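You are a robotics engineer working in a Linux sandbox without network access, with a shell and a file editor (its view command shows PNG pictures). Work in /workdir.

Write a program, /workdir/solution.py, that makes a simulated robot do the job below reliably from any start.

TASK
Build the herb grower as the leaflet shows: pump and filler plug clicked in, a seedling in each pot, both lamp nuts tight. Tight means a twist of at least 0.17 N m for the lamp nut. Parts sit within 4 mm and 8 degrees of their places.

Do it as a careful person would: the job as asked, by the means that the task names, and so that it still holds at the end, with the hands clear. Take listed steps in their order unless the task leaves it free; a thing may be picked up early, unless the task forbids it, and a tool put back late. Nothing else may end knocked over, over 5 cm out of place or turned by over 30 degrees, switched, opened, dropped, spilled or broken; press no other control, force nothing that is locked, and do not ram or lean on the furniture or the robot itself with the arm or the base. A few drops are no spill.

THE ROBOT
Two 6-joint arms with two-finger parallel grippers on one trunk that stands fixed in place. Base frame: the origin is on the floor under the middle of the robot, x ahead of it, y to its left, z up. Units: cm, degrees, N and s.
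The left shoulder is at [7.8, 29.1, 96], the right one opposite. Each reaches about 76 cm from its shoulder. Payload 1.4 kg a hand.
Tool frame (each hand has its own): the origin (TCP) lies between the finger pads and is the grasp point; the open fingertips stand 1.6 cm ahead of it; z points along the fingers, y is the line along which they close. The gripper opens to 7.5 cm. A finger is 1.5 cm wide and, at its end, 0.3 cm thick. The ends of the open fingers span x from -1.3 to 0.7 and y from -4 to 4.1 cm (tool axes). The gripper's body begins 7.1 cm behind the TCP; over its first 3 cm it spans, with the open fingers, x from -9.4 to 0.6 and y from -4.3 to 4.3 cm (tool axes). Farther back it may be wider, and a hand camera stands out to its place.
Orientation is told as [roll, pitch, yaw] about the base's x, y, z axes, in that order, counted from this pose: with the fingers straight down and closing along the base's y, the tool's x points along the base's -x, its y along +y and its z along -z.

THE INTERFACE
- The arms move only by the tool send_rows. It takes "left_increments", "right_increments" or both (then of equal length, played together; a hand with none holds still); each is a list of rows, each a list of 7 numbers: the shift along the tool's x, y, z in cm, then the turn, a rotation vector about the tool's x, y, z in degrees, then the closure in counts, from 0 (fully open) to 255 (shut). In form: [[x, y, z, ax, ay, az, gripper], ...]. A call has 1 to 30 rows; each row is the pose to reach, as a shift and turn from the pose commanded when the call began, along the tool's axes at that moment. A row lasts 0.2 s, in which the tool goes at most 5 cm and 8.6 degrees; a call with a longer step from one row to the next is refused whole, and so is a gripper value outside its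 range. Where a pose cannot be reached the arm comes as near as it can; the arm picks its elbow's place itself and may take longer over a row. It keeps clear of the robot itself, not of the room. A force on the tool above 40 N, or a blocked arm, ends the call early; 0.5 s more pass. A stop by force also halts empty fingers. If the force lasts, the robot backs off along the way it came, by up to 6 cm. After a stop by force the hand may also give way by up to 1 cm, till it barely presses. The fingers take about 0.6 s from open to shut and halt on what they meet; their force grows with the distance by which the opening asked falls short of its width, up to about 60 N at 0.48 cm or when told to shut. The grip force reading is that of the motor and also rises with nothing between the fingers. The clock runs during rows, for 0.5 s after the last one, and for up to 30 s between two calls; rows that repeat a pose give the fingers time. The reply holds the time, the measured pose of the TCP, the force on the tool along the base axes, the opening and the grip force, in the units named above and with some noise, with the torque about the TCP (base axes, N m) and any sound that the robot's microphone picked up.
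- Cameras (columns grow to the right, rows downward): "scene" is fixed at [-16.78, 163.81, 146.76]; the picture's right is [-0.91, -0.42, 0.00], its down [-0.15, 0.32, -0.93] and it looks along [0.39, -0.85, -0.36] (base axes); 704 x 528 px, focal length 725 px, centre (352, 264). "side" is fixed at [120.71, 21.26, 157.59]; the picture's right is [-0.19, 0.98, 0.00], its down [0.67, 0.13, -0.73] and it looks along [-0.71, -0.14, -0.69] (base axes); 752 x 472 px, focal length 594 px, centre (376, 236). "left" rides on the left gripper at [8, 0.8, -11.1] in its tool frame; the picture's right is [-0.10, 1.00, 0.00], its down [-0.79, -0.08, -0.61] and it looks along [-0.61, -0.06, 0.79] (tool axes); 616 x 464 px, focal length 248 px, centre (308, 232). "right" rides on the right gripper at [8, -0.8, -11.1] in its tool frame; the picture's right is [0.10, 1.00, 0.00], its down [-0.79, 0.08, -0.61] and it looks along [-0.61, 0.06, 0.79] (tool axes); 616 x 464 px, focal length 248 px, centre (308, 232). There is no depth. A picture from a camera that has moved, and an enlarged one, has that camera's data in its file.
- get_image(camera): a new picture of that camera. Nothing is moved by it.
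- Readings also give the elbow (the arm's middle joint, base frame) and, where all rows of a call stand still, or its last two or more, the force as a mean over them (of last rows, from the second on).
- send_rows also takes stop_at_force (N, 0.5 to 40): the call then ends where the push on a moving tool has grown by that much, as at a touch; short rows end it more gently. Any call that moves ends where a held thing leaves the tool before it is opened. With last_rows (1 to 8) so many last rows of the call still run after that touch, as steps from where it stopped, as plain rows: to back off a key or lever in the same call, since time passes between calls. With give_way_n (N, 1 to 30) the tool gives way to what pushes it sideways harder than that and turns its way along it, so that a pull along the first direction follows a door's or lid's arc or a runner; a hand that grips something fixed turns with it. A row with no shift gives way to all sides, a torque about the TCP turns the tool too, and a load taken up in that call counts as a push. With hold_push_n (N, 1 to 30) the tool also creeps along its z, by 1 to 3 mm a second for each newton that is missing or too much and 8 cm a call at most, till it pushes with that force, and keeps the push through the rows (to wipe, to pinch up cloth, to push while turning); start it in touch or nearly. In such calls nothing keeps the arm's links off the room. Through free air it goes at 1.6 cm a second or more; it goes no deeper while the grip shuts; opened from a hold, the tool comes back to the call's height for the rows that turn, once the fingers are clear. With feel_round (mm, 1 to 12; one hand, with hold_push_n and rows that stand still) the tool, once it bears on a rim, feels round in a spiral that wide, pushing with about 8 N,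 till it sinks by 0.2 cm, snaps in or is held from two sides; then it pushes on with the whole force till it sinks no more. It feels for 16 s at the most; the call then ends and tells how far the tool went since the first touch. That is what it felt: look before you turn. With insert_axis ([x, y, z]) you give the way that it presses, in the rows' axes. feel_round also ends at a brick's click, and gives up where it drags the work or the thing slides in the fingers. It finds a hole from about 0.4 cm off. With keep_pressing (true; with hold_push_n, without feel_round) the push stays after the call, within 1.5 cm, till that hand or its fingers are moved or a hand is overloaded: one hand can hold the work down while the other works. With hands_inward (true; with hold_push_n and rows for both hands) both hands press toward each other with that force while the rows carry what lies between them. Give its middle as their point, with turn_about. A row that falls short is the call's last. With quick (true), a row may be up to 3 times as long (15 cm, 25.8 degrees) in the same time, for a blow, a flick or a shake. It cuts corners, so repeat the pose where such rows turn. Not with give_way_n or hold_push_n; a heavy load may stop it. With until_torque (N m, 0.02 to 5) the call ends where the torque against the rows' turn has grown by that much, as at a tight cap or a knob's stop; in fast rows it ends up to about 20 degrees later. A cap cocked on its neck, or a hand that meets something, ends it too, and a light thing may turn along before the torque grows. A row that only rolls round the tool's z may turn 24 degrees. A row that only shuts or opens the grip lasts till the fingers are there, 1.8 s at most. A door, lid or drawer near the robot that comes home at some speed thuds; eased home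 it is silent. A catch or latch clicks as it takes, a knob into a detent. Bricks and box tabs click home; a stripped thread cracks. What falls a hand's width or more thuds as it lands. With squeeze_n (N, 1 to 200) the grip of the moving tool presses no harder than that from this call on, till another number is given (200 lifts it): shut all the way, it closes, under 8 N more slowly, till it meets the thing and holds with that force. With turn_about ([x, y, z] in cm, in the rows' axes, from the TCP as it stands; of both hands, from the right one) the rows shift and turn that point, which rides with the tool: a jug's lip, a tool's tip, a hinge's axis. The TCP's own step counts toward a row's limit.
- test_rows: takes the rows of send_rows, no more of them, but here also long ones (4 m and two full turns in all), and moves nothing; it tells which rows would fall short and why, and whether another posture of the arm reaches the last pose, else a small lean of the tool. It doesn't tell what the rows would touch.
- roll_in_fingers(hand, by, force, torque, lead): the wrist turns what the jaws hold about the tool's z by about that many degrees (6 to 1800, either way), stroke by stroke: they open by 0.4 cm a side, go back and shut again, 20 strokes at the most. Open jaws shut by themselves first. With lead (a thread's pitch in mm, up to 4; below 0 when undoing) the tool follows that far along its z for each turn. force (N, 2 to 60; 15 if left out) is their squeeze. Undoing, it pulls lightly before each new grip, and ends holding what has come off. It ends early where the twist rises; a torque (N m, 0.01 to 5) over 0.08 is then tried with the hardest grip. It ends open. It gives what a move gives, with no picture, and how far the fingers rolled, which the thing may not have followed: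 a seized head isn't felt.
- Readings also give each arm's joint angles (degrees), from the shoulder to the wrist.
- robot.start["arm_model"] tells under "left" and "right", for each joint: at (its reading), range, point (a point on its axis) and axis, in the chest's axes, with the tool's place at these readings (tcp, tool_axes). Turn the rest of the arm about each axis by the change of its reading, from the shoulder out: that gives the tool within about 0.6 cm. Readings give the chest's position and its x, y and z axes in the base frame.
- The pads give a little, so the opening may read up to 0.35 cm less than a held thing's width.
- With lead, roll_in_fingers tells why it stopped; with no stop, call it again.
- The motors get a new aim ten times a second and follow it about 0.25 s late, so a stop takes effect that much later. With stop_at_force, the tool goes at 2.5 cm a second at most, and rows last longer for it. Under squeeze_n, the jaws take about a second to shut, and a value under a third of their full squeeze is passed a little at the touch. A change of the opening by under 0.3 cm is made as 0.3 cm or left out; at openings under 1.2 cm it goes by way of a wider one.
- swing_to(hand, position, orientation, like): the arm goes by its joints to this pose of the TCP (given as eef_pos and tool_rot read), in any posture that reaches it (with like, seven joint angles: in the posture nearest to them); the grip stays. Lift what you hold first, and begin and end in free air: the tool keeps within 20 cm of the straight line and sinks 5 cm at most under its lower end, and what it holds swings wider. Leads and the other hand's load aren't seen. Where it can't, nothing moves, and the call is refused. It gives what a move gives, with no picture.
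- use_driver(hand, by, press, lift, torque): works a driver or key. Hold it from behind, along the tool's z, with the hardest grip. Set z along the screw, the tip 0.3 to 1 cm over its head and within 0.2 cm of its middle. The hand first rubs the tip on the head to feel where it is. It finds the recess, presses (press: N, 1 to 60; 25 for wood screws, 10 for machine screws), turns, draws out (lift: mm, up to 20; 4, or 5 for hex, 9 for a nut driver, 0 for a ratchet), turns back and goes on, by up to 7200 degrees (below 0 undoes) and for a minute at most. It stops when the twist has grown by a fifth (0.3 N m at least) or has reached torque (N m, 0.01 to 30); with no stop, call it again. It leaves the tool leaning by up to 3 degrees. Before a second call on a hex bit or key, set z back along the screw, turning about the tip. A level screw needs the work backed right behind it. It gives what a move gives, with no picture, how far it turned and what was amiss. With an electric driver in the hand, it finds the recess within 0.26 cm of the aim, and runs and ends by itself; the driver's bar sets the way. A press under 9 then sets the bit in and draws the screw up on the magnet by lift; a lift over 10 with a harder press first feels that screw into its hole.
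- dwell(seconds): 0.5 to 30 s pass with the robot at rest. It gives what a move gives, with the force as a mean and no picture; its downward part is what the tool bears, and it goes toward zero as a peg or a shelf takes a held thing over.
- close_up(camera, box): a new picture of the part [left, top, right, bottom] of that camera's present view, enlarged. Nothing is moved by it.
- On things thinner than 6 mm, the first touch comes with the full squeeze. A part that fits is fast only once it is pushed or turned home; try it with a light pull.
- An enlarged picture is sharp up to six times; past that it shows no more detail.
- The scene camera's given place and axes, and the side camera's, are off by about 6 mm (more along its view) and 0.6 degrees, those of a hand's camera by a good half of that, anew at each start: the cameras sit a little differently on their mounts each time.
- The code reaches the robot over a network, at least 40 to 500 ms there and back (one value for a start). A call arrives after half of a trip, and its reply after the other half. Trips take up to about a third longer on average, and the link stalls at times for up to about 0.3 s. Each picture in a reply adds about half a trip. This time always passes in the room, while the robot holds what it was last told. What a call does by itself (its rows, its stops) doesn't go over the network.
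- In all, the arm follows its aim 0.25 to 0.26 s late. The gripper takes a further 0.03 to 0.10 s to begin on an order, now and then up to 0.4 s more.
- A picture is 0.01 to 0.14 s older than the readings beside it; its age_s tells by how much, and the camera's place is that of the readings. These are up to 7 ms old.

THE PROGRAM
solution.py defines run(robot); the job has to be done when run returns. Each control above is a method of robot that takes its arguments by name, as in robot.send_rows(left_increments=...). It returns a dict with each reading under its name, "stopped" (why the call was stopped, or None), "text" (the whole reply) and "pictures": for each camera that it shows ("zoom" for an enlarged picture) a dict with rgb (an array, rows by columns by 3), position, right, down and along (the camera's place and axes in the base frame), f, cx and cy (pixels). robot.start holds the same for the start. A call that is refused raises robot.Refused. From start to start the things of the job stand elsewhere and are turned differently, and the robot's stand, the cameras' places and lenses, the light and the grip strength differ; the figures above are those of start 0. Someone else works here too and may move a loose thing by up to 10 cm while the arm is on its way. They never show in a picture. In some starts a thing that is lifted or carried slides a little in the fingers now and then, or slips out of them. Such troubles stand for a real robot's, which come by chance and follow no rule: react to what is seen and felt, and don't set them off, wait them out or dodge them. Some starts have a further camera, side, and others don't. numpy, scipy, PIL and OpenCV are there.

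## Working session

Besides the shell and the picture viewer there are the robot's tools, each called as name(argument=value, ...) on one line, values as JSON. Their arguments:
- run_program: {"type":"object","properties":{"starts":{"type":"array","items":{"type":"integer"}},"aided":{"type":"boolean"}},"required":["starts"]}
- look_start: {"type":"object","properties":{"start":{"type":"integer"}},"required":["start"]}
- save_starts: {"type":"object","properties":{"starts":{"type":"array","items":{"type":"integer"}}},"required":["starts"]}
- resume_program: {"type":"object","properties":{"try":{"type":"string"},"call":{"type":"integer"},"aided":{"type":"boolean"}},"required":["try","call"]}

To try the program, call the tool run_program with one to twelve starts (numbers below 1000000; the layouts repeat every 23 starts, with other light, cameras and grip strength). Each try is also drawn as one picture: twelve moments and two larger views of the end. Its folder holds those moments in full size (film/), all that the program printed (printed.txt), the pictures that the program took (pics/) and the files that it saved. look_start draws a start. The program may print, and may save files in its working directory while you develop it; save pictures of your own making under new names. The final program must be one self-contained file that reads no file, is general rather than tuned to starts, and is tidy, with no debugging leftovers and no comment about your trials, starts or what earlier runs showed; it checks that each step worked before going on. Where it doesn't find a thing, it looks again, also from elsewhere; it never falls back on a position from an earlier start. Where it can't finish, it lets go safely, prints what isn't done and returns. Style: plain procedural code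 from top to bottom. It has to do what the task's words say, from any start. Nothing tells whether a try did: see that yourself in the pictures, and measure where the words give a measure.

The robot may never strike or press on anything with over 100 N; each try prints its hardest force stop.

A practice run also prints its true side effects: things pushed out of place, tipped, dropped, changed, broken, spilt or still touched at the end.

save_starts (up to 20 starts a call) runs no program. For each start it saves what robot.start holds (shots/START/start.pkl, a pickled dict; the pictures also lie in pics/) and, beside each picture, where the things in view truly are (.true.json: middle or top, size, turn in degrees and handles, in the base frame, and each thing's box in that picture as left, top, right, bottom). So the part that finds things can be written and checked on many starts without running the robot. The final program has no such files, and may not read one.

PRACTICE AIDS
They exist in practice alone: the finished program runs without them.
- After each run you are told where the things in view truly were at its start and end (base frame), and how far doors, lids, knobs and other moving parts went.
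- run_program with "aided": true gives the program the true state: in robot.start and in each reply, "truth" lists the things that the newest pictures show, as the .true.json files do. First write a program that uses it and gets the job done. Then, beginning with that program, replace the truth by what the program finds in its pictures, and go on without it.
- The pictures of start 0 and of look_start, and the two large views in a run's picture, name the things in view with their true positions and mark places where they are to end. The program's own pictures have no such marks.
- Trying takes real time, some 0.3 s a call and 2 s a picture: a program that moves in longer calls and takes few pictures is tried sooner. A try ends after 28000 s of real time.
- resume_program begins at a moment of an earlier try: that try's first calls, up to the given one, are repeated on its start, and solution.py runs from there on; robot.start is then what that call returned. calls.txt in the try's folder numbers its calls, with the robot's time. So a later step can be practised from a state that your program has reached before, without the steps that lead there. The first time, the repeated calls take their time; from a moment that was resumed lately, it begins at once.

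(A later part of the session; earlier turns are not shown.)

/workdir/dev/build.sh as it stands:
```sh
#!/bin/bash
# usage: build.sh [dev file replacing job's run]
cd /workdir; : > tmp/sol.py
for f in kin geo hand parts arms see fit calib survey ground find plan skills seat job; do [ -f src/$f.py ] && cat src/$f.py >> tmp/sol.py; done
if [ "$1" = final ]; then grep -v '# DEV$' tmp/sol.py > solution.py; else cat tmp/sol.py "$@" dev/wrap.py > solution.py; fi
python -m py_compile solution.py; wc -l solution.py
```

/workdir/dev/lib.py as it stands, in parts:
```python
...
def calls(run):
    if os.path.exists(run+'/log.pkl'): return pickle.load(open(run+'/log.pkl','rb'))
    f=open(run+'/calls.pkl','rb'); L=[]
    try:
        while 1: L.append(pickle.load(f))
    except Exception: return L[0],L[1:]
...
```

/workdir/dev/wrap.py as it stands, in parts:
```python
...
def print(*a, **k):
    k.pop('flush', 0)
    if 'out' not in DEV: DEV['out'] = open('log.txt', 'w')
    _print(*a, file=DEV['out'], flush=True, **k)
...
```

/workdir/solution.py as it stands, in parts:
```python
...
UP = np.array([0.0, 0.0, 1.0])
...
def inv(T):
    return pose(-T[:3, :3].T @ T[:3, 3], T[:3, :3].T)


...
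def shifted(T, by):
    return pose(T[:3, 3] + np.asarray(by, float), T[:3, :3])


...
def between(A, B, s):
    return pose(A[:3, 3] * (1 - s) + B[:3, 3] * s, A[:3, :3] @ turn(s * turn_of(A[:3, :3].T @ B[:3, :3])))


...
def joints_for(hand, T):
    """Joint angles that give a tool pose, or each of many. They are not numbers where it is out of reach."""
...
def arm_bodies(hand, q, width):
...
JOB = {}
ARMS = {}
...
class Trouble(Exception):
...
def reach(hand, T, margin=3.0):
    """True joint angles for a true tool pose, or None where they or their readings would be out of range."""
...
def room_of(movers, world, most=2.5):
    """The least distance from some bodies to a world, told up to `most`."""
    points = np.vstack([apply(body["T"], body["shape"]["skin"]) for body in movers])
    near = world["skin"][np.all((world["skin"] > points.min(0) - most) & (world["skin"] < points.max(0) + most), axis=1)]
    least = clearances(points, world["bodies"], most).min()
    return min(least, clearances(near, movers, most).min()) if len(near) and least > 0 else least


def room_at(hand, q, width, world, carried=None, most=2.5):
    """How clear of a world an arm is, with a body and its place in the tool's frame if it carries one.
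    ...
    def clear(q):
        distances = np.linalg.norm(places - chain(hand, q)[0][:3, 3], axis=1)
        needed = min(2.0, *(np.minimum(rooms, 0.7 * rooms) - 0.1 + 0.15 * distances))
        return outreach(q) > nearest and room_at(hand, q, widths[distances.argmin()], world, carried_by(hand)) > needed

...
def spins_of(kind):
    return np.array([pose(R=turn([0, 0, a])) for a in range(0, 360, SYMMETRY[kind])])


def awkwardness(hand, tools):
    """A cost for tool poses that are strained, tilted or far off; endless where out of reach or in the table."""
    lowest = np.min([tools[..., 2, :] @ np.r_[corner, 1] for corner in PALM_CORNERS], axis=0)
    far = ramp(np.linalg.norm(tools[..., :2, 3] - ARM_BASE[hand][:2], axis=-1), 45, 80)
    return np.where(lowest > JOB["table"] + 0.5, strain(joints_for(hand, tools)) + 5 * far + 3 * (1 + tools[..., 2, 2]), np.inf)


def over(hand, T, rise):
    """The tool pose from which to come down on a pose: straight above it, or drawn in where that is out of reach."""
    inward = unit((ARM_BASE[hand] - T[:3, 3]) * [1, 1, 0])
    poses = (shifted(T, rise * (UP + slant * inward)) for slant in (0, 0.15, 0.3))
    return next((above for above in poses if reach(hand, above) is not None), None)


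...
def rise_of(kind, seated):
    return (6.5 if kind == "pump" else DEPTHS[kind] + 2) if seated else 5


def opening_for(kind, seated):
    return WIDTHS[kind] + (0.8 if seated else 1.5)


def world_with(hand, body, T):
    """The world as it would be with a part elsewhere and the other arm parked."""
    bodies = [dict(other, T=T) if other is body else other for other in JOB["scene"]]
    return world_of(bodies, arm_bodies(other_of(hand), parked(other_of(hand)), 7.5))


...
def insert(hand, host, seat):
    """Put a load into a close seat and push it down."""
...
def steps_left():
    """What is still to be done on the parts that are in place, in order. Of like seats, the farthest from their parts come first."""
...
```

```bash
cd /workdir && cp tmp/final_1.py solution.py; grep -E "take|at left|table|STOP|TROUBLE" -A0 runs/066_start137/log.txt | cut -c1-200; grep -A9 "\] table" runs/066_start137/log.txt; sed -n '/^def find_table/,/^def find_board/p' src/ground.py; sed -n '1,95p' src/skills.py; ls -d runs/0[4-6]* | sed 's/_start.*//' | uniq -c | tr '\n' ' '
```

```text
[79 159s] take pump left 52.78 [34.93 37.92 75.29] tilt 92 tool [ 0.05 -0.01 -1.  ] rest [47.65 32.   76.28]
--
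[95 192s] take pump left 39.55 [47.43 34.14 76.2 ] tilt 92 tool [ 0.17 -0.71 -0.68] rest [42.71 13.16 74.8 ]
--
[112 227s] take pump left 18.78 [42.62 13.14 77.03] tilt 0 tool [ 0.05  0.07 -1.  ] rest False
--
[143 282s] take deck left 24.97 [64.45 34.42 76.33] tilt 0 tool [ 0.48 -0.13 -0.87] rest False
--
[173 333s] TROUBLE the deck doesn't sit on its seat
--
[173 333s] at left [48.93  7.18 96.4 ] [ 0.31  0.02 -0.95] 3.77
--
[173 333s] table [[ 31.8  67.8  73.9]
[173 333s] table [[ 31.8  67.8  73.9]
 [ 31.8  67.8  70.9]
 [ 31.8 -53.7  73.9]
 [ 31.8 -53.7  70.9]
 [ 95.7 -53.7  73.9]
 [ 95.7 -53.7  70.9]
 [ 95.7  67.8  73.9]
 [ 95.7  67.8  70.9]]
[174 333s] [('water pump', [52.0, 7.5, 77.9], 0)]
[175 333s] [('water pump', [52.0, 7.5, 77.9], 0)]
def find_table(views, points):
    """Find the table top by its grain."""
    near = points[(np.linalg.norm(points[:, :2], axis=1) < 100) & (points[:, 2] > 50), 2]
    lowest = min(z for z in near if np.mean(np.abs(near - z) < 1.5) > 0.05)
    level, agreement = relief(views, lowest + np.arange(-4.5, 3.5, 0.2))
    grained = np.dstack([MAP, level])[::3, ::3][agreement[::3, ::3] > 0.3]
    middle, _, top = main_plane(grained, 0.2, lambda normal: normal[2] > 0.999)
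    JOB.update(table=middle[2], wood=crowded(top, 6, 30))
    rim = cv2.boxPoints(cv2.minAreaRect(np.float32(JOB["wood"][:, :2])))
    table = dict(kind="table", shape=shape(solid([(x, y, middle[2] - d) for x, y in rim for d in (0, 3)], WOOD)), T=pose())
    JOB["on table"] = off_by([table], middle[2]) < 4
    return table


def find_board(points, table):


# ---------------------------------------------------------------- fine moves

# The joints' stiffness in N m a radian, and the angles by which their friction can hold them off their aim.
STIFFNESS = np.array([80.0, 80.0, 80.0, 10.0, 10.0, 10.0])
STICKING = np.array([0.3, 0.3, 0.5, 0.7, 0.7, 0.6])


def led(hand, T):
    """The pose to aim at: as far beyond the one wanted as the joints' friction calls for, if that is in reach."""
    poses = (pose(T[:3, 3] + lead[:3], turn(lead[3:]) @ T[:3, :3]) for lead in np.outer((1, 0.5), ARMS[hand]["lead"]))
    return next((beyond for beyond in poses if reach(hand, beyond, 0.5) is not None), T)


def miss_of(hand, T):
    return np.r_[T[:3, 3] - ARMS[hand]["T"][:3, 3], turn_of(T @ inv(ARMS[hand]["T"]))]


def glide(hand, T, step=1.0):
    follow(hand, path_through(hand, in_steps(ARMS[hand]["aim"], [led(hand, T)], step, 6)))
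    return miss_of(hand, T)


def home_in(hand, T, within, tries=4):
    for _ in range(tries):
        miss = glide(hand, T)
        say('   home', miss, ARMS[hand]["force"])  # DEV
        if np.all(np.abs(miss) < within * np.array([1, 1, 1.5, 8, 8, 8])):
            return
        ARMS[hand]["lead"] += 0.7 * np.clip(miss, -0.5, 0.5)


def lift(hand, rise):
    """Raise a hand, as far as it can go of the way asked."""
    ARMS[hand]["lead"] = np.zeros(6)
    for share in (1, 0.7, 0.4):
        above = over(hand, ARMS[hand]["T"], share * rise)
        if above is not None:
            glide(hand, above)
            return


def set_fingers(hand, width, squeeze=200):
    arm = ARMS[hand]
    arm["counts"] = counts_for(width)
    for _ in range(4):
        before = arm["width"]
        with contextlib.suppress(Trouble):
            send({hand: [arm["command"]]}, squeeze_n=squeeze)
        say('   fingers', arm["width"], JOB["reply"][hand + "_grip_force"], arm["force"])  # DEV
        if min(abs(arm["width"] - before), abs(arm["width"] - width)) < 0.12:
            return


def shut_on(hand, kind):
    """Shut the fingers on a part.

    They move by jerks of 0.3 cm or more. On a seedling they make just one, which ends in a light hold: the opening
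    asked is the one at which it will end, so that no second jerk follows."""
    arm, width = ARMS[hand], WIDTHS[kind]
    if kind != "seedling":
        set_fingers(hand, width - 1, SQUEEZES[kind])
        return
    for _ in range(10):
        set_fingers(hand, width + 0.23)
        if arm["width"] > width + 0.13:
            set_fingers(hand, 0.4 * width + 0.6 * arm["width"] - 0.165, SQUEEZES[kind])
            force = JOB["reply"][hand + "_grip_force"]
            if force > 1.5:
                return
            if force < 0.5:
                width -= 0.03
        set_fingers(hand, width + CHANCE.uniform(0.7, 1.3))


def grips(hand, kind):
    return -0.6 < ARMS[hand]["width"] - WIDTHS[kind] < 0.35 and JOB["reply"][hand + "_grip_force"] > 0.6


def bearing(hand, q, point, force):
    """How far the joints have to be asked beyond where they are, to push with a force at a point."""
    _, places, axes = chain(hand, q)
    return np.degrees(np.cross(axes, point - places) @ force / 100 / STIFFNESS)


def press(hand, T, point, force):
    """Bear straight down on a point from a tool pose, then ease off."""
    q, = path_through(hand, [T])
    beyond = bearing(hand, q, point, -force * UP)
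    follow(hand, [q + share * beyond for share in (0.3, 0.53, 0.77, 1, 1, 1, 0.5, 0.5 / force)])
    say(' pressed', force, miss_of(hand, T), ARMS[hand]["force"], JOB["clicked"])  # DEV


# ---------------------------------------------------------------- close looks
      1 runs/040       1 runs/041       1 runs/042       1 runs/043       1 runs/044       1 runs/045       1 runs/046       1 runs/047      12 runs/048       1 runs/049      12 runs/050      12 runs/051       1 runs/052      12 runs/053       1 runs/054       1 runs/055       1 runs/056       1 runs/057       1 runs/058       1 runs/059      12 runs/060       1 runs/061       1 runs/062       1 runs/063      12 runs/064      12 runs/065       1 runs/066 
```

```bash
cd /workdir && cat > dev/carrystat.py <<'E'
import pickle,glob,sys,numpy as np
from scipy.spatial.transform import Rotation as R
np.set_printoptions(precision=1,suppress=True,linewidth=200)
def load(f):
    L=[]
    with open(f,'rb') as h:
        while True:
            try: L.append(pickle.load(h))
            except EOFError: return L
R0=np.diag([-1.,1,-1])
P=[];S=[]
for d in sorted(sum((glob.glob('runs/%s_*'%b) for b in sys.argv[1:]),[])):
    try: L=load(d+'/calls.pkl')
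    except Exception as e: continue
    st=L[0]; tank=[t for t in st['truth'] if t['name']=='pot deck'][0]['centre']; edge=tank[0]-32.7
    prev=st
    for i,(name,kw,r) in enumerate(L[1:],1):
        if name=='send_rows':
            for h in ('left','right'):
                rows=kw.get(h+'_increments')
                if rows and prev[h+'_grip_force']>0.9 and prev[h+'_grip_width']>1 and len(rows)>1 and rows[0][6]>(7.5-prev[h+'_grip_width'])*34.3-3:
                    M=R.from_euler('xyz',prev[h+'_tool_rot'],degrees=True).as_matrix()@R0
                    p=np.array(prev[h+'_eef_pos'])+np.array(rows)[:,:3]@M.T
                    step=np.linalg.norm(np.diff(np.vstack([prev[h+'_eef_pos'],p]),axis=0),axis=1)
                    if step.sum()>7:
                        P+= [(q[0]-edge,q[2]-74,s) for q,s in zip(p,step)]
                        S.append((p[:,0].min()-edge,min(p[0,0],p[-1,0])-edge,p[:,2].max()-74,max(p[0,2],p[-1,2])-74,step.sum(),np.linalg.norm(p[-1]-p[0])))
                if r['stopped'] and 'left the tool' in r['stopped'] and h+' hand' in r['stopped']:
                    print(d[5:],i,h,'w %.1f'%prev[h+'_grip_width'],'at',np.array(r[h+'_eef_pos']),'edge %.1f'%(r[h+'_eef_pos'][0]-edge),r['stopped'][:18],len(rows))
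        if 'left_eef_pos' in r: prev=r
P=np.array(P);S=np.array(S)
print(len(S),'carries')
for m in (0,3,6,10,15): print('rows within',m,(P[:,0]<m).mean().round(3),'carries',(S[:,0]<m).mean().round(3),'ends',(S[:,1]<m).mean().round(3))
print('height',np.percentile(P[:,1],[10,50,75,90,99]),'excess',np.percentile(S[:,2]-S[:,3],[50,75,90,99]),'step',np.percentile(P[:,2],[10,50,90]),'detour',np.percentile(S[:,4]-S[:,5],[50,75,90,99]))
E
python dev/carrystat.py 048 050 051 053 060 064
```

```text
048_start1 138 left w 2.6 at [42.6 12.8 82.5] edge 10.8 stopped in row 6 ( 6
048_start1 548 right w 1.3 at [ 55.3 -29.3  83. ] edge 23.5 stopped in row 6 ( 6
048_start18 444 right w 1.3 at [ 62.8 -16.5  82.8] edge 31.0 stopped in row 6 ( 6
048_start19 743 right w 3.8 at [53.4 -8.2 96.9] edge 21.6 stopped in row 10  10
048_start21 511 left w 3.7 at [57.7 37.9 81.6] edge 30.9 stopped in row 6 ( 6
050_start22 329 right w 3.2 at [ 41.7 -39.9  78.6] edge 9.9 stopped in row 1 ( 1
050_start22 376 right w 3.2 at [ 32.4 -29.7  76.6] edge 0.6 stopped in row 1 ( 1
050_start22 492 right w 1.3 at [ 51.8 -39.   80. ] edge 20.0 stopped in row 6 ( 6
050_start25 372 right w 3.2 at [ 50.5 -44.6  79.2] edge 18.7 stopped in row 1 ( 1
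050_start29 302 left w 3.2 at [ 37.2 -16.8  79. ] edge 5.4 stopped in row 1 ( 1
050_start29 354 right w 3.2 at [ 36.6 -35.8  79. ] edge 4.9 stopped in row 1 ( 1
050_start36 308 left w 3.2 at [ 39.2 -18.7  80.2] edge 7.4 stopped in row 1 ( 1
050_start38 401 right w 3.2 at [ 63.6 -37.4  78.6] edge 31.8 stopped in row 1 ( 1
050_start39 254 left w 4.5 at [32.  26.3 81.5] edge 0.2 stopped in row 6 ( 6
050_start39 383 left w 3.2 at [60.1 -2.2 79.4] edge 28.3 stopped in row 1 ( 1
050_start40 88 left w 2.5 at [43.2 43.9 80.8] edge 11.4 stopped in row 6 ( 6
050_start40 402 right w 3.2 at [ 63.9 -34.5  80.1] edge 32.1 stopped in row 1 ( 1
050_start40 689 left w 3.7 at [52.4 21.8 95.6] edge 20.6 stopped in row 10  11
050_start41 312 left w 3.3 at [ 43.1 -20.6  79.7] edge 11.3 stopped in row 1 ( 1
050_start41 382 right w 3.2 at [ 66.5 -30.7  80.5] edge 34.7 stopped in row 1 ( 1
050_start41 782 right w 3.8 at [52.7 -2.2 96.5] edge 20.9 stopped in row 10  10
050_start44 311 left w 3.2 at [35.  16.9 80. ] edge 8.2 stopped in row 1 ( 1
051_start27 499 right w 3.2 at [ 48.4 -40.1  80.1] edge 16.6 stopped in row 1 ( 1
051_start27 522 right w 3.3 at [ 53.6 -15.5  81. ] edge 21.8 stopped in row 1 ( 1
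051_start27 570 right w 3.2 at [ 61.3 -41.8  77.2] edge 29.5 stopped in row 1 ( 1
051_start28 378 left w 3.2 at [69.4 13.9 78.5] edge 77.4 stopped in row 1 ( 1
051_start28 542 left w 3.8 at [50.  49.9 81. ] edge 58.0 stopped in row 6 ( 6
051_start30 284 left w 2.9 at [53.7 -5.3 81.1] edge 21.9 stopped in row 1 ( 5
051_start30 345 right w 2.9 at [ 49.9 -33.4  84. ] edge 18.1 stopped in row 6 ( 6
051_start32 135 left w 2.9 at [64.  44.6 82.4] edge 32.2 stopped in row 6 ( 6
051_start32 329 left w 3.2 at [ 38.4 -29.4  79.6] edge 6.6 stopped in row 1 ( 1
051_start32 355 right w 3.2 at [ 51.1 -30.   79.1] edge 19.3 stopped in row 1 ( 1
051_start33 322 left w 3.2 at [49.3 -8.3 79.6] edge 17.5 stopped in row 1 ( 1
051_start33 396 right w 3.2 at [ 32.2 -25.8  76.7] edge 0.4 stopped in row 1 ( 1
051_start34 732 left w 2.3 at [49.5 29.9 82.2] edge 17.8 stopped in row 21  21
051_start35 523 right w 3.2 at [ 56.9 -39.4  76.5] edge 25.1 stopped in row 1 ( 1
051_start35 547 right w 3.2 at [ 65.8 -44.1  76.3] edge 34.0 stopped in row 1 ( 1
051_start37 285 right w 3.2 at [ 37.3 -36.9  79.4] edge 5.5 stopped in row 1 ( 1
051_start37 308 right w 3.2 at [ 54.7 -32.4  80.5] edge 22.9 stopped in row 1 ( 1
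051_start42 338 left w 3.2 at [ 36.2 -24.2  79.9] edge 4.4 stopped in row 1 ( 1
051_start42 382 right w 3.2 at [ 50.7 -12.9  80.5] edge 18.9 stopped in row 1 ( 1
051_start43 155 left w 2.9 at [62.  24.  86.3] edge 30.2 stopped in row 5 ( 13
051_start69 305 left w 3.2 at [ 40.7 -22.2  80.7] edge 8.9 stopped in row 1 ( 1
051_start69 329 right w 3.2 at [ 37.3 -27.2  79. ] edge 5.5 stopped in row 1 ( 1
053_start100 431 left w 1.3 at [44.6 11.5 89.2] edge 12.8 stopped in row 9 ( 28
053_start101 661 left w 3.7 at [52.4 32.5 96.7] edge 20.6 stopped in row 11  12
053_start102 305 left w 3.2 at [49.4 -8.2 79.6] edge 17.6 stopped in row 1 ( 1
053_start103 332 right w 3.2 at [ 40.6 -28.1  80.1] edge 8.8 stopped in row 1 ( 1
053_start103 355 right w 3.2 at [ 39.7 -33.7  80.3] edge 7.9 stopped in row 1 ( 1
053_start103 378 right w 3.2 at [ 38.4 -41.   79.2] edge 6.6 stopped in row 1 ( 1
053_start104 364 right w 3.2 at [ 55.6 -34.   79.6] edge 23.8 stopped in row 1 ( 1
053_start104 391 right w 2.9 at [ 57.4 -27.2  83.4] edge 25.6 stopped in row 8 ( 30
053_start104 435 left w 3.2 at [41.3  9.2 80. ] edge 9.5 stopped in row 1 ( 1
053_start104 767 left w 1.3 at [45.9 41.8 80.8] edge 14.1 stopped in row 6 ( 6
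053_start105 304 left w 3.2 at [ 39.3 -18.9  80.4] edge 7.5 stopped in row 1 ( 1
053_start105 353 right w 3.2 at [ 52.4 -37.1  79.5] edge 20.6 stopped in row 1 ( 1
053_start106 291 right w 3.2 at [ 37.5 -37.   79.1] edge 5.8 stopped in row 1 ( 1
053_start106 338 right w 3.2 at [ 56.1 -40.7  79.7] edge 24.3 stopped in row 1 ( 1
053_start108 340 left w 3.2 at [60.4 -2.6 79.3] edge 28.6 stopped in row 1 ( 1
053_start108 364 right w 3.2 at [ 45.  -29.5  79.4] edge 13.2 stopped in row 1 ( 1
053_start109 361 right w 3.2 at [ 63.9 -33.9  79.6] edge 32.1 stopped in row 1 ( 1
053_start109 494 right w 3.7 at [61.6 -8.  89.3] edge 29.9 stopped in row 3 ( 15
053_start111 364 right w 3.3 at [ 50.7 -13.   80.5] edge 18.9 stopped in row 1 ( 1
053_start111 421 right w 3.2 at [ 61.3 -41.6  77. ] edge 29.5 stopped in row 1 ( 1
060_start113 754 left w 3.8 at [47.9 27.1 95.8] edge 21.1 stopped in row 8 ( 12
060_start115 347 right w 3.1 at [ 66.5 -31.   79.1] edge 34.7 stopped in row 1 ( 1
060_start118 374 right w 3.1 at [ 55.8 -41.5  80.3] edge 19.0 stopped in row 1 ( 1
060_start119 378 right w 3.2 at [ 61.1 -41.9  77. ] edge 29.3 stopped in row 1 ( 1
060_start121 219 right w 4.3 at [48.9 -3.2 91.9] edge 17.1 stopped in row 10  15
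060_start122 622 left w 3.7 at [52.1 32.3 96.5] edge 20.3 stopped in row 12  12
060_start123 366 right w 3.2 at [ 44.6 -31.8  78.7] edge 12.8 stopped in row 1 ( 1
064_start131 332 left w 3.1 at [ 37.6 -19.3  78.9] edge 5.8 stopped in row 1 ( 1
064_start133 91 left w 2.5 at [45.7 50.3 83.2] edge 13.9 stopped in row 18  29
064_start134 644 left w 3.8 at [51.6 22.5 96.1] edge 19.8 stopped in row 11  12
2112 carries
rows within 0 0.001 carries 0.006 ends 0.004
rows within 3 0.006 carries 0.026 ends 0.023
rows within 6 0.02 carries 0.077 ends 0.063
rows within 10 0.109 carries 0.302 ends 0.268
rows within 15 0.277 carries 0.471 ends 0.424
height [ 7.4 14.5 19.1 25.4 37.7] excess [ 0.8  4.9  8.5 15.2] step [0.  2.2 3.3] detour [ 9.5 13.7 21.5 35.3]
```

```bash
cd /workdir && for s in 126 127; do echo == $s; grep -n -E "take post|TROUBLE|grasp|measure|plan post" -A0 runs/064_start$s/log.txt | grep -v "^--" | awk '/take post/{f=1} f' | head -24 | cut -c1-210; done; sed -n '/^# -* close looks/,/^# -* taking and putting/p' src/skills.py
```

```text
== 126
317:[377 690s] take post right 44.89 [ 60.6  -22.49  76.28] tilt 90 tool [ 0.42  0.   -0.91] rest [ 41.1  -29.58  75.48]
330:[394 740s] take post left 27.18 [ 40.85 -20.98  75.48] tilt 89 tool [ 0.03 -0.76 -0.65] rest False
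338:[404 760s] TROUBLE the post can't be put there as it is held
344:[406 762s] TROUBLE the post can't be put there as it is held
358:   plan post 45.5 70 
361:[417 782s] take post left 45.55 [55.   29.36 75.48] tilt 89 tool [ 0.65 -0.41 -0.64] rest False
369:[426 807s] TROUBLE the post can't be put there as it is held
375:[429 808s] TROUBLE the post can't be put there as it is held
387:   plan post 65.9 136 
390:   plan post 66.6 54 
395:   plan post 65.9 134 
398:   plan post 66.6 49 
403:[439 830s] take post left 65.94 [45.53 29.62 75.48] tilt 89 tool [ 0.03  0.08 -1.  ] rest False
425:   plan post 42.5 93 
430:[465 888s] take post right 42.52 [ 60.58 -28.99  76.28] tilt 90 tool [ 0.42  0.   -0.91] rest [ 37.46 -47.57  74.58]
442:[482 932s] take post right 24.95 [ 45.25 -44.01  74.58] tilt 89 tool [-0.08 -0.03 -1.  ] rest False
== 127
374:[419 761s] take post right 42.93 [ 60.63 -29.06  76.29] tilt 90 tool [ 0.42 -0.   -0.91] rest [41.   -8.01 75.48]
391:[440 818s] take post left 25.47 [41.31  0.73 75.48] tilt 89 tool [-0.   -0.76 -0.65] rest False
399:[450 839s] TROUBLE the post can't be put there as it is held
405:[453 840s] TROUBLE the post can't be put there as it is held
417:   plan post 43.9 72 
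420:[463 857s] take post left 43.94 [44.43 19.08 75.48] tilt 90 tool [ 0.01 -0.51 -0.86] rest False
442:   plan post 42.6 89 
447:[489 910s] take post right 42.59 [ 60.59 -22.54  76.29] tilt 90 tool [ 0.42 -0.   -0.91] rest [ 36.51 -38.61  74.58]
462:[509 953s] take post right 24.96 [ 45.25 -37.89  74.58] tilt 89 tool [-0.08 -0.01 -1.  ] rest False
# ---------------------------------------------------------------- close looks

def look(cameras, points, margin):
    """Enlarged views of some points and what is round them, from those of the cameras that have any in their picture."""
    return [take(camera, np.vstack([points + margin * way for way in ALL_NUDGES[:, :3]])) for camera in cameras
            for view in [camera_now(camera)] if in_picture(view, *project(view, points), 10).any()]


def corners_of(body):
    return apply(body["T"], body["shape"]["skin"])


def grower():
    """The tank and all that has been built onto it. Each has its seat, which is its pose in the tank's frame."""
    return [body for body in JOB["scene"] if "seat" in body]


def whole_grower(doubt=1.0):
    """The grower as a group to be fitted, with each part put back on its seat."""
    T = of_kind("tank")[0]["T"]
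    for body in grower():
        body["T"] = T @ body["seat"]
    return grower(), (0.15 * doubt, 0.15 * doubt, 0.03, 0.02, 0.02, 0.6 * doubt), T


def refit(views, groups, reaches=(0.5, 0.25, 0.12), steady=False):
    """Fit bodies anew, but let none that is round spin about its axis."""
    round_ones = [(body, body["T"]) for group in groups for body in group[0] if is_round(body)]
    lines = fit(views, groups, JOB["scene"], reaches, steady)
    for body, before in round_ones:
        body["T"] = body["T"] @ pose(R=turn(-turn_of(inv(before) @ body["T"]) * UP))
    if not steady: shot(views, lines); say('  refit', *['%s n%d m%.2f w%.2f %s |' % (g[0][0]['kind'], g[0][0]['seen'], g[0][0]['match'], g[0][0]['weakest'], truly(g[0][0])) for g in groups])  # DEV


def track_grower(views):
    """Fit the grower where it stood, or farther off if it fits much better there, as it does after a push."""
    tank = of_kind("tank")[0]

    def tried(T, reaches):
        tank["T"] = T
        refit(views, [whole_grower()], reaches, True)
        return sum(body["seen"] * body["match"] for body in grower()), tank["T"]
    stood = tank["T"]
    score, pushed = tried(stood, (1.0, 0.5, 0.25, 0.15))
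    if score > 20 + 1.15 * tried(stood, (0.3, 0.15))[0]:
        say('  pushed', pushed[:3, 3] - stood[:3, 3])  # DEV
        tried(pushed, (0.15,))


def try_tilts(body, middle, views):
    """Fit a round part with its axis pointing every way, and take the best fit if it is a good one."""
    others = [other for other in JOB["scene"] if other is not body]
    guesses = [dict(body, T=tilted(body["shape"], middle, tilt, yaw)) for tilt in range(20, 180, 35) for yaw in range(0, 360, 45)]
    for guess in guesses:
        fit(views, [alone(guess, 0.4, 0.4, 0.2, 20, 20, 20)], others, (0.9, 0.7, 0.5, 0.25, 0.12), True)
    best = max(guesses, key=lambda guess: guess["weakest"])
    say('tilts', *['%d %.2f %.2f |' % (angle(g["T"][:3, 2], UP), g["match"], g["weakest"]) for g in sorted(guesses, key=lambda g: -g["weakest"])[:8]])  # DEV
    if best["match"] > 0.65 and best["weakest"] > 0.5:
        body.update(best, T=unspun(best), square=False)


def sight(hand, body):
    """Look closely at a loose part and correct its pose. It is given up as lost if it isn't there."""
    doubt = (0.4, 0.4, 0.03, 1, 1, 4) if body["square"] else (0.4, 0.4, 0.1, 5, 5, 5)
    middle, views = middle_of(body), look([hand], corners_of(body), 1.5)
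    refit(views, [alone(body, *doubt)], (0.9, 0.5, 0.25, 0.12))
    if body["weakest"] < 0.45 and is_round(body):
        try_tilts(body, middle, views)
    if body["weakest"] < 0.45 * 0.85 ** JOB["attempt"]:
        lose(body)
        raise Trouble("the %s isn't where it was" % body["kind"])


def is_gone(body):
    """Whether the last views should have shown a body and didn't."""
    return body["seen"] > 40 and body["weakest"] < 0.3 * 0.85 ** JOB["attempt"]


def has_moved():
    """Whether the last views missed the plainest part of the grower, which is the deck once that is on, and hardly found the tank."""
    tank = of_kind("tank")[0]
    return is_gone(next((deck for deck in of_kind("deck") if "seat" in deck), tank)) and (tank["seen"] < 60 or tank["weakest"] < 0.7)


def lose(body):
    forget(body)
    body.pop("seat", None)
    JOB["lost"][body["kind"]] = body


def follow_slip(hand, views):
    """Try whether a load that was just fitted fits better as slid or swung between the fingers, and leave it so if it does."""
    arm, body = ARMS[hand], ARMS[hand]["load"]
    pad, last, seen = arm["T"] @ pose(PAD * UP), arm["T"] @ arm["grasp"], max(body["seen"], 60)

    def score():
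        return body["match"] * min(1, math.sqrt(body["seen"] / seen))
    step = min(20, 90 / np.linalg.norm(corners_of(body) - pad[:3, 3], axis=1).max())
    slips = list(itertools.product((0 * UP, -0.9 * UP), sorted(step * np.arange(-4, 5), key=abs)))
    best, T, slipped = max(score() + 0.12, 0.45), body["T"], False
    say('  slip? held %.2f' % score())  # DEV
    for slide, swing in slips + [(side * np.cross(UP, pad[:3, 1]), 0) for side in (-1.6, 1.6)]:
        if best < (0.8 if slipped else 0.95) and abs(swing) < 45:
            body["T"] = shifted(about(pad[:3, 3], swing * pad[:3, 1]) @ last, slide)
            refit(views, [([body], LOOSE_HOLD, pad)], (1.0, 0.6, 0.3, 0.12), True)
            if score() > best:
                best, T, slipped = score(), body["T"], True
    if slipped: say('  SLIPPED %.2f' % best, gap(T, arm["T"] @ arm["taken"]))  # DEV
    body["T"] = T
    return slipped


def measure(hand, points, host=None):
    """Find how a load sits in the hand, and where the part of the grower stands that is to take it."""
    arm, body = ARMS[hand], ARMS[hand]["load"]
    if not grips(hand, body["kind"]):
        raise Trouble("the %s has left the fingers" % body["kind"])
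    views = look(HANDS if host else [hand], points, 12 if body["kind"] == "deck" else 4)
    groups = [([body], FIRM_HOLD, arm["T"] @ pose(PAD * UP))]
    if host:
        track_grower(views)
        groups.append(alone(host, 0.1, 0.1, 0.02, 0.01, 0.01, 0.3))
    body["T"] = arm["T"] @ arm["taken"]
    refit(views, groups, (0.4, 0.25, 0.12))
    if follow_slip(hand, views):
        refit(views, groups, (0.35, 0.2, 0.12))
        arm["taken"] = inv(arm["T"]) @ body["T"]
    arm["grasp"] = inv(arm["T"]) @ body["T"]
    if host and (has_moved() if host["kind"] == "tank" else is_gone(host) and host["match"] < 0.6):
        raise Trouble("the %s isn't where it was" % host["kind"])


# ---------------------------------------------------------------- taking and putting
```

```bash
cd /workdir && sed -n '312,424p' runs/064_start126/log.txt | cut -c1-190 | grep -v -E "home|fingers|WATCH"; sed -n '386,405p' runs/064_start127/log.txt | cut -c1-190 | grep -v -E "WATCH"; ls runs/064_start126/state_3* runs/064_start126/state_4* runs/064_start127/state_4*
```

```text
   plan post 44.9 107 
      r 0 [ 52.03 -22.51  76.28] tilt 90 th 115 c3.2 [ 8. 66. 51. 39. -3. -7.] 
      r 77 [ 41.1  -29.58  75.48] tilt 90 th 115 c2.4 [ 12.  33. 113.  29.  25.  78.] 
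      l 77 [ 41.1  -29.58  75.48] tilt 90 th -40 c5.0 [-46.  56.  83.  -1. -31. -30.] 
      l 1 [51.81 22.69 77.27] tilt 0 th -40 c10.3 [  9.  51.  62.  75. -39.  78.]
[377 690s] take post right 44.89 [ 60.6  -22.49  76.28] tilt 90 tool [ 0.42  0.   -0.91] rest [ 41.1  -29.58  75.48]
[380 721s]   refit post n189 m0.99 w0.76 err [-0.18  0.09 -0.12] tilt 89.8/90 |
[389 734s]   refit post n131 m0.99 w0.85 err [ 0.05 -0.1  -0.14] tilt 89.7/90 |
[389 734s]   slip? held 0.99
[394 740s]   refit post n193 m0.89 w0.77 err [ 0.05 -0.08 -0.12] tilt 89.6/90 |
[394 740s] take post left 27.18 [ 40.85 -20.98  75.48] tilt 89 tool [ 0.03 -0.76 -0.65] rest False
[398 752s]   refit post n264 m0.78 w0.62 err [ 0.09  0.13 -0.13] tilt 89.8/90 |
[404 760s] kept holding post
[404 760s] TROUBLE the post can't be put there as it is held
Trouble: the post can't be put there as it is held
[404 760s] kept STEP
[406 762s]   refit tank n215 m0.54 w0.42 err [-0.06 -0.16 -0.06] tilt 0.0/0 |
[406 762s] kept holding post
[406 762s] TROUBLE the post can't be put there as it is held
Trouble: the post can't be put there as it is held
[406 762s] kept STEP
[408 765s]   refit tank n213 m0.56 w0.46 err [-0.05 -0.16 -0.06] tilt 0.0/0 |
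[410 774s]   refit post n90 m0.88 w0.86 err [-0.02 -0.02 -0.07] tilt 89.7/90 |
[410 774s]   slip? held 0.88
[417 782s]   refit post n257 m0.92 w0.66 err [-0.1   0.06 -0.12] tilt 90.0/90 |
[417 782s] site [ 53.49 -14.99  75.39] 20.78 21.75
[417 782s] site [ 57.6  -18.69  75.39] 21.99 21.99
   plan post 45.5 70 
      l 0 [62.24 24.77 75.47] tilt 89 th -40 c3.2 [ 12.  37. 123. -20. -32. -32.] 
      l 1 [51.92 22.54 77.25] tilt 0 th -40 c30.3 [  9.  51.  62.  75. -39.  78.]
[417 782s] take post left 45.55 [55.   29.36 75.48] tilt 89 tool [ 0.65 -0.41 -0.64] rest False
[420 799s]   refit post n257 m0.91 w0.70 err [-0.14  0.17 -0.12] tilt 90.0/90 |
[426 807s] kept holding post
[426 807s] TROUBLE the post can't be put there as it is held
Trouble: the post can't be put there as it is held
[426 807s] kept STEP
[429 808s]   refit tank n693 m0.58 w0.58 err [-0.11 -0.06 -0.07] tilt 0.0/0 |
[429 808s] kept holding post
[429 808s] TROUBLE the post can't be put there as it is held
Trouble: the post can't be put there as it is held
[429 808s] kept STEP
[432 814s]   refit tank n696 m0.58 w0.58 err [-0.11 -0.05 -0.07] tilt 0.0/0 |
[434 824s]   refit post n90 m0.89 w0.81 err [-0.1  -0.09 -0.11] tilt 89.2/89 |
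[434 824s]   slip? held 0.89
[439 830s]   refit post n254 m0.84 w0.63 err [-0.17  0.02 -0.12] tilt 89.8/90 |
[439 830s] site [ 53.49 -14.99  75.39] 20.78 20.92
[439 830s] site [ 57.6  -18.69  75.39] 21.99 21.99
   plan post 65.9 136 
      l 0 [48.68 37.59 75.45] tilt 89 th 85 c3.7 [-16.  38. 108.  34.   5. -96.] 
      l 1 [51.88 22.65 77.24] tilt 0 th 85 c50.3 [-14.  23. 148. -76.  14.   1.]
   plan post 66.6 54 
      r 0 [ 52.01 -29.    76.28] tilt 90 th 115 c3.1 [ 1. 64. 54. 36. -0. -1.] 
      r 34 [ 36.95 -37.08  74.58] tilt 90 th 115 c2.4 [-12.  37. 111.   7.   2.   4.] 
      r 34 [ 36.95 -37.08  74.58] tilt 90 th 100 c2.2 [-11.  52.  80.  38.   1.   4.] 
      r 1 [51.88 22.65 77.24] tilt 0 th 100 c34.8 [ 62.  89.  32. -52. -61.  18.]
   plan post 65.9 134 
      l 0 [48.68 37.59 75.45] tilt 89 th 85 c3.7 [-16.  38. 108.  34.   5. -96.] 
      l 1 [51.88 22.65 77.24] tilt 0 th 85 c50.3 [-14.  23. 148. -76.  14.   1.]
   plan post 66.6 49 
      r 0 [ 52.01 -29.    76.28] tilt 90 th 115 c3.1 [ 1. 64. 54. 36. -0. -1.] 
      r 57 [ 38.28 -44.59  74.58] tilt 90 th 115 c2.4 [-16.  40. 105.  17.  17.  42.] 
      r 57 [ 38.28 -44.59  74.58] tilt 90 th 100 c2.2 [-10.  51.  81.  39.   6.  38.] 
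      r 1 [51.88 22.65 77.24] tilt 0 th 100 c34.8 [ 62.  89.  32. -52. -61.  18.]
[439 830s] take post left 65.94 [45.53 29.62 75.48] tilt 89 tool [ 0.03  0.08 -1.  ] rest False
[442 857s]   refit post n193 m0.97 w0.60 err [-0.06  0.09 -0.12] tilt 89.7/90 |
[448 865s] kept holding post
[451 872s]   refit post n322 m0.88 w0.78 err [ 0.01  0.04 -0.09] tilt 1.7/1 | tank n60 m0.97 w0.82 err [-0.07 -0.16 -0.07] tilt 0.0/0 |
[451 872s]   slip? held 0.88
[455 876s]   refit post n299 m0.92 w0.77 err [ 0.04 -0.01 -0.07] tilt 0.6/1 | tank n74 m0.88 w0.77 err [-0.06 -0.19 -0.08] tilt 0.0/0 |
[455 876s]   slip? held 0.92
[457 882s]  peck [-0. -0.] touch [ 0.11  0.17 -0.23] landed [ 0.11  0.16 -0.97] [ 1.4  0.4 -0.4]
[459 885s]  pressed 7 [ 0.06 -0.01  0.18 -0.09  0.   -0.1 ] [ 1.8  0.  -2.6] True
[463 888s]   refit post n276 m0.91 w0.88 err [ 0.04  0.05 -0.13] tilt 0.1/0 | tank n48 m0.63 w0.49 err [-0.06 -0.15 -0.07] tilt 0.0/0 |
[463 888s] seat post [-0.01  0.1  -0.04] [-0.03  0.08  0.18]
[463 888s] kept STEP
[465 888s]   refit tank n289 m0.61 w0.52 err [-0.05 -0.11 -0.11] tilt 0.0/0 |
[465 888s] site [ 53.49 -14.99  75.39] 20.78 21.75
[465 888s] site [ 57.6  -18.69  75.39] 21.99 21.99
[434 812s]    home [ 0.11 -0.1  -0.26 -0.01  0.13  0.05] [0.8 0.7 0.3]
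[435 813s]    home [ 0.22 -0.01  0.04  0.21 -0.08 -0.03] [-1.1  0.2 -0.4]
[436 814s]    home [-0.02 -0.1   0.01  0.16  0.04 -0.04] [-1.2 -1.  -1.1]
[438 816s]    fingers 2.81 0.0 [-0.93 -0.22  2.8 ]
[440 818s]   refit post n192 m0.94 w0.77 err [ 0.01 -0.07 -0.12] tilt 89.6/90 |
[440 818s] take post left 25.47 [41.31  0.73 75.48] tilt 89 tool [-0.   -0.76 -0.65] rest False
[444 831s]   refit post n258 m0.81 w0.65 err [-0.06 -0.3  -0.12] tilt 90.2/90 |
[445 833s]    home [-0.12  0.03 -0.2  -0.05  0.43 -0.06] [-1.9  1.1  1.2]
[446 834s]    home [-0.24 -0.11 -0.23 -0.07  0.46 -0.18] [-0.1  0.   1.1]
[447 835s]    home [-0.03 -0.04 -0.13 -0.14  0.02  0.06] [ 0.3 -0.6  1. ]
[448 836s]    fingers 1.32 46.4 [0.08 0.27 0.38]
[449 837s]    fingers 1.32 46.0 [-0.23  0.32  0.35]
[450 839s] kept holding post
[450 839s] TROUBLE the post can't be put there as it is held
Trouble: the post can't be put there as it is held
[450 839s] kept STEP
[453 840s]   refit tank n503 m0.60 w0.50 err [-0.12 -0.11 -0.01] tilt 0.1/0 |
[453 840s] kept holding post
[453 840s] TROUBLE the post can't be put there as it is held
runs/064_start126/state_308.pkl
runs/064_start126/state_320.pkl
runs/064_start126/state_331.pkl
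runs/064_start126/state_342.pkl
runs/064_start126/state_353.pkl
runs/064_start126/state_364.pkl
runs/064_start126/state_375.pkl
runs/064_start126/state_404.pkl
runs/064_start126/state_406.pkl
runs/064_start126/state_426.pkl
runs/064_start126/state_429.pkl
runs/064_start126/state_448.pkl
runs/064_start126/state_463.pkl
runs/064_start126/state_492.pkl
runs/064_start127/state_406.pkl
runs/064_start127/state_417.pkl
runs/064_start127/state_450.pkl
runs/064_start127/state_453.pkl
runs/064_start127/state_472.pkl
runs/064_start127/state_487.pkl
```

```bash
cd /workdir && dev/build.sh >/dev/null && cp solution.py tmp/soldev.py && cp tmp/final_1.py solution.py && sed -n '/^def reach/,/^$/p;/^JOINT_LOW/p;/^def leeway/,/^$/p' src/*.py; cat > tmp/t_post.py <<'E'
import sys,pickle; sys.path.insert(0,'/workdir/tmp'); import os; os.chdir('/workdir/tmp')
import soldev as S; from soldev import *
import builtins; print=builtins.print
for run,n in (('064_start126',404),('064_start126',426),('064_start127',450)):
    J,A=pickle.load(open('/workdir/runs/%s/state_%d.pkl'%(run,n),'rb')); JOB.clear(); JOB.update(J,reply={'time':0}); ARMS.update(A)
    kind,host,seat,put=steps_left()[0]; hand='left'; arm=ARMS[hand]
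    station=host['T']@seat
    world,rise=world_with(hand,arm['load'],station),rise_of(kind,True)
    tools=station@spins_of(kind)@inv(arm['grasp'])
    print(run,n,inv(arm['grasp'])[:3,3],inv(arm['grasp'])[:3,2],awkwardness(hand,tools))
    for T,c in zip(tools,awkwardness(hand,tools)):
        if c<np.inf:
            T4=shifted(T,0.4*UP); ab=over(hand,T4,rise-0.4)
            print('  q',joints_for(hand,T),'above',ab is not None and joints_for(hand,ab), joints_for(hand,shifted(T,rise*UP)))
            if ab is not None:
                for sh in (0,.15,.35,.55,.78,1):
                    q=reach(hand,between(T4,ab,sh),2); w=opening_for(kind,True)-0.3
                    bs=arm_bodies(hand,q,w)
                    print('    ',sh,q is not None and round(room_at(hand,q,w,world),2),[round(room_of([b],world),2) for b in bs])
E
python tmp/t_post.py
```

```text
def reach(hand, T, margin=3.0):
    """True joint angles for a true tool pose, or None where they or their readings would be out of range."""
    q = joints_for(hand, T)
    least = leeway(q).min()
    if margin < least < margin + MOST_TRIM:
        least = leeway(q - joint_errors(hand, q, np.zeros(6))[0]).min()
    return q if least > margin else None

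JOINT_LOW = np.array([-140.0, -88.0, 18.0, -88.0, -88.0, -118.0])
def leeway(q):
    """How far each joint is from the nearer end of its range."""
    return np.nan_to_num(np.minimum(q - JOINT_LOW, JOINT_HIGH - q), nan=-99)

064_start126 404 [-0.93 -0.   14.12] [ 0.64 -0.   -0.77] [ inf  inf 0.95  inf]
  q [  9.52  51.04  61.77  75.02 -39.37  77.77] above [  9.79  47.82  55.82  84.41 -39.33  77.42] [  9.52  50.02  51.89  85.93 -39.37  77.77]
     0 0.65 [np.float64(2.5), np.float64(0.25), np.float64(0.25), np.float64(2.5), np.float64(2.5), np.float64(2.5)]
     0.15 0.54 [np.float64(2.5), np.float64(0.14), np.float64(0.36), np.float64(2.5), np.float64(2.5), np.float64(2.5)]
     0.35 0.4 [np.float64(2.5), np.float64(0.0), np.float64(0.5), np.float64(2.5), np.float64(2.5), np.float64(2.5)]
     0.55 0.66 [np.float64(2.5), np.float64(0.26), np.float64(0.64), np.float64(2.5), np.float64(2.5), np.float64(2.5)]
     0.78 0.51 [np.float64(2.5), np.float64(0.11), np.float64(1.21), np.float64(2.5), np.float64(2.5), np.float64(2.5)]
     1 1.05 [np.float64(2.5), np.float64(0.65), np.float64(1.37), np.float64(2.5), np.float64(2.5), np.float64(2.5)]
064_start126 426 [-0.87 -0.   14.14] [ 0.64  0.   -0.77] [ inf  inf 0.95  inf]
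  q [  9.19  51.08  61.57  74.85 -39.19  78.25] above [  9.45  47.89  55.57  84.25 -39.15  77.91] [  9.19  50.1   51.61  85.79 -39.19  78.25]
     0 0.65 [np.float64(2.5), np.float64(0.25), np.float64(0.25), np.float64(2.5), np.float64(2.5), np.float64(2.5)]
     0.15 0.54 [np.float64(2.5), np.float64(0.14), np.float64(0.36), np.float64(2.5), np.float64(2.5), np.float64(2.5)]
     0.35 0.4 [np.float64(2.5), np.float64(0.0), np.float64(0.5), np.float64(2.5), np.float64(2.5), np.float64(2.5)]
     0.55 0.66 [np.float64(2.5), np.float64(0.26), np.float64(0.64), np.float64(2.5), np.float64(2.5), np.float64(2.5)]
     0.78 0.51 [np.float64(2.5), np.float64(0.11), np.float64(1.21), np.float64(2.5), np.float64(2.5), np.float64(2.5)]
     1 1.03 [np.float64(2.5), np.float64(0.63), np.float64(1.37), np.float64(2.5), np.float64(2.5), np.float64(2.5)]
064_start127 450 [-1.05  0.   14.15] [ 0.64 -0.   -0.77] [ inf  inf 0.97  inf]
  q [  9.49  51.27  61.39  74.98 -39.33  78.14] above [ 10.03  46.01  59.05  83.01 -39.26  77.45] [  9.49  50.28  51.45  85.91 -39.33  78.14]
     0 0.65 [np.float64(2.5), np.float64(0.25), np.float64(0.25), np.float64(2.5), np.float64(2.5), np.float64(2.5)]
     0.15 0.44 [np.float64(2.5), np.float64(0.04), np.float64(0.46), np.float64(2.5), np.float64(2.5), np.float64(2.5)]
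     0.35 0.38 [np.float64(2.5), np.float64(-0.02), np.float64(0.75), np.float64(2.5), np.float64(2.5), np.float64(2.5)]
     0.55 0.27 [np.float64(2.5), np.float64(-0.13), np.float64(1.03), np.float64(2.5), np.float64(2.5), np.float64(2.5)]
     0.78 0.4 [np.float64(2.5), np.float64(-0.0), np.float64(1.6), np.float64(2.5), np.float64(2.5), np.float64(2.5)]
     1 1.23 [np.float64(2.5), np.float64(0.83), np.float64(2.08), np.float64(2.5), np.float64(2.5), np.float64(2.5)]
```

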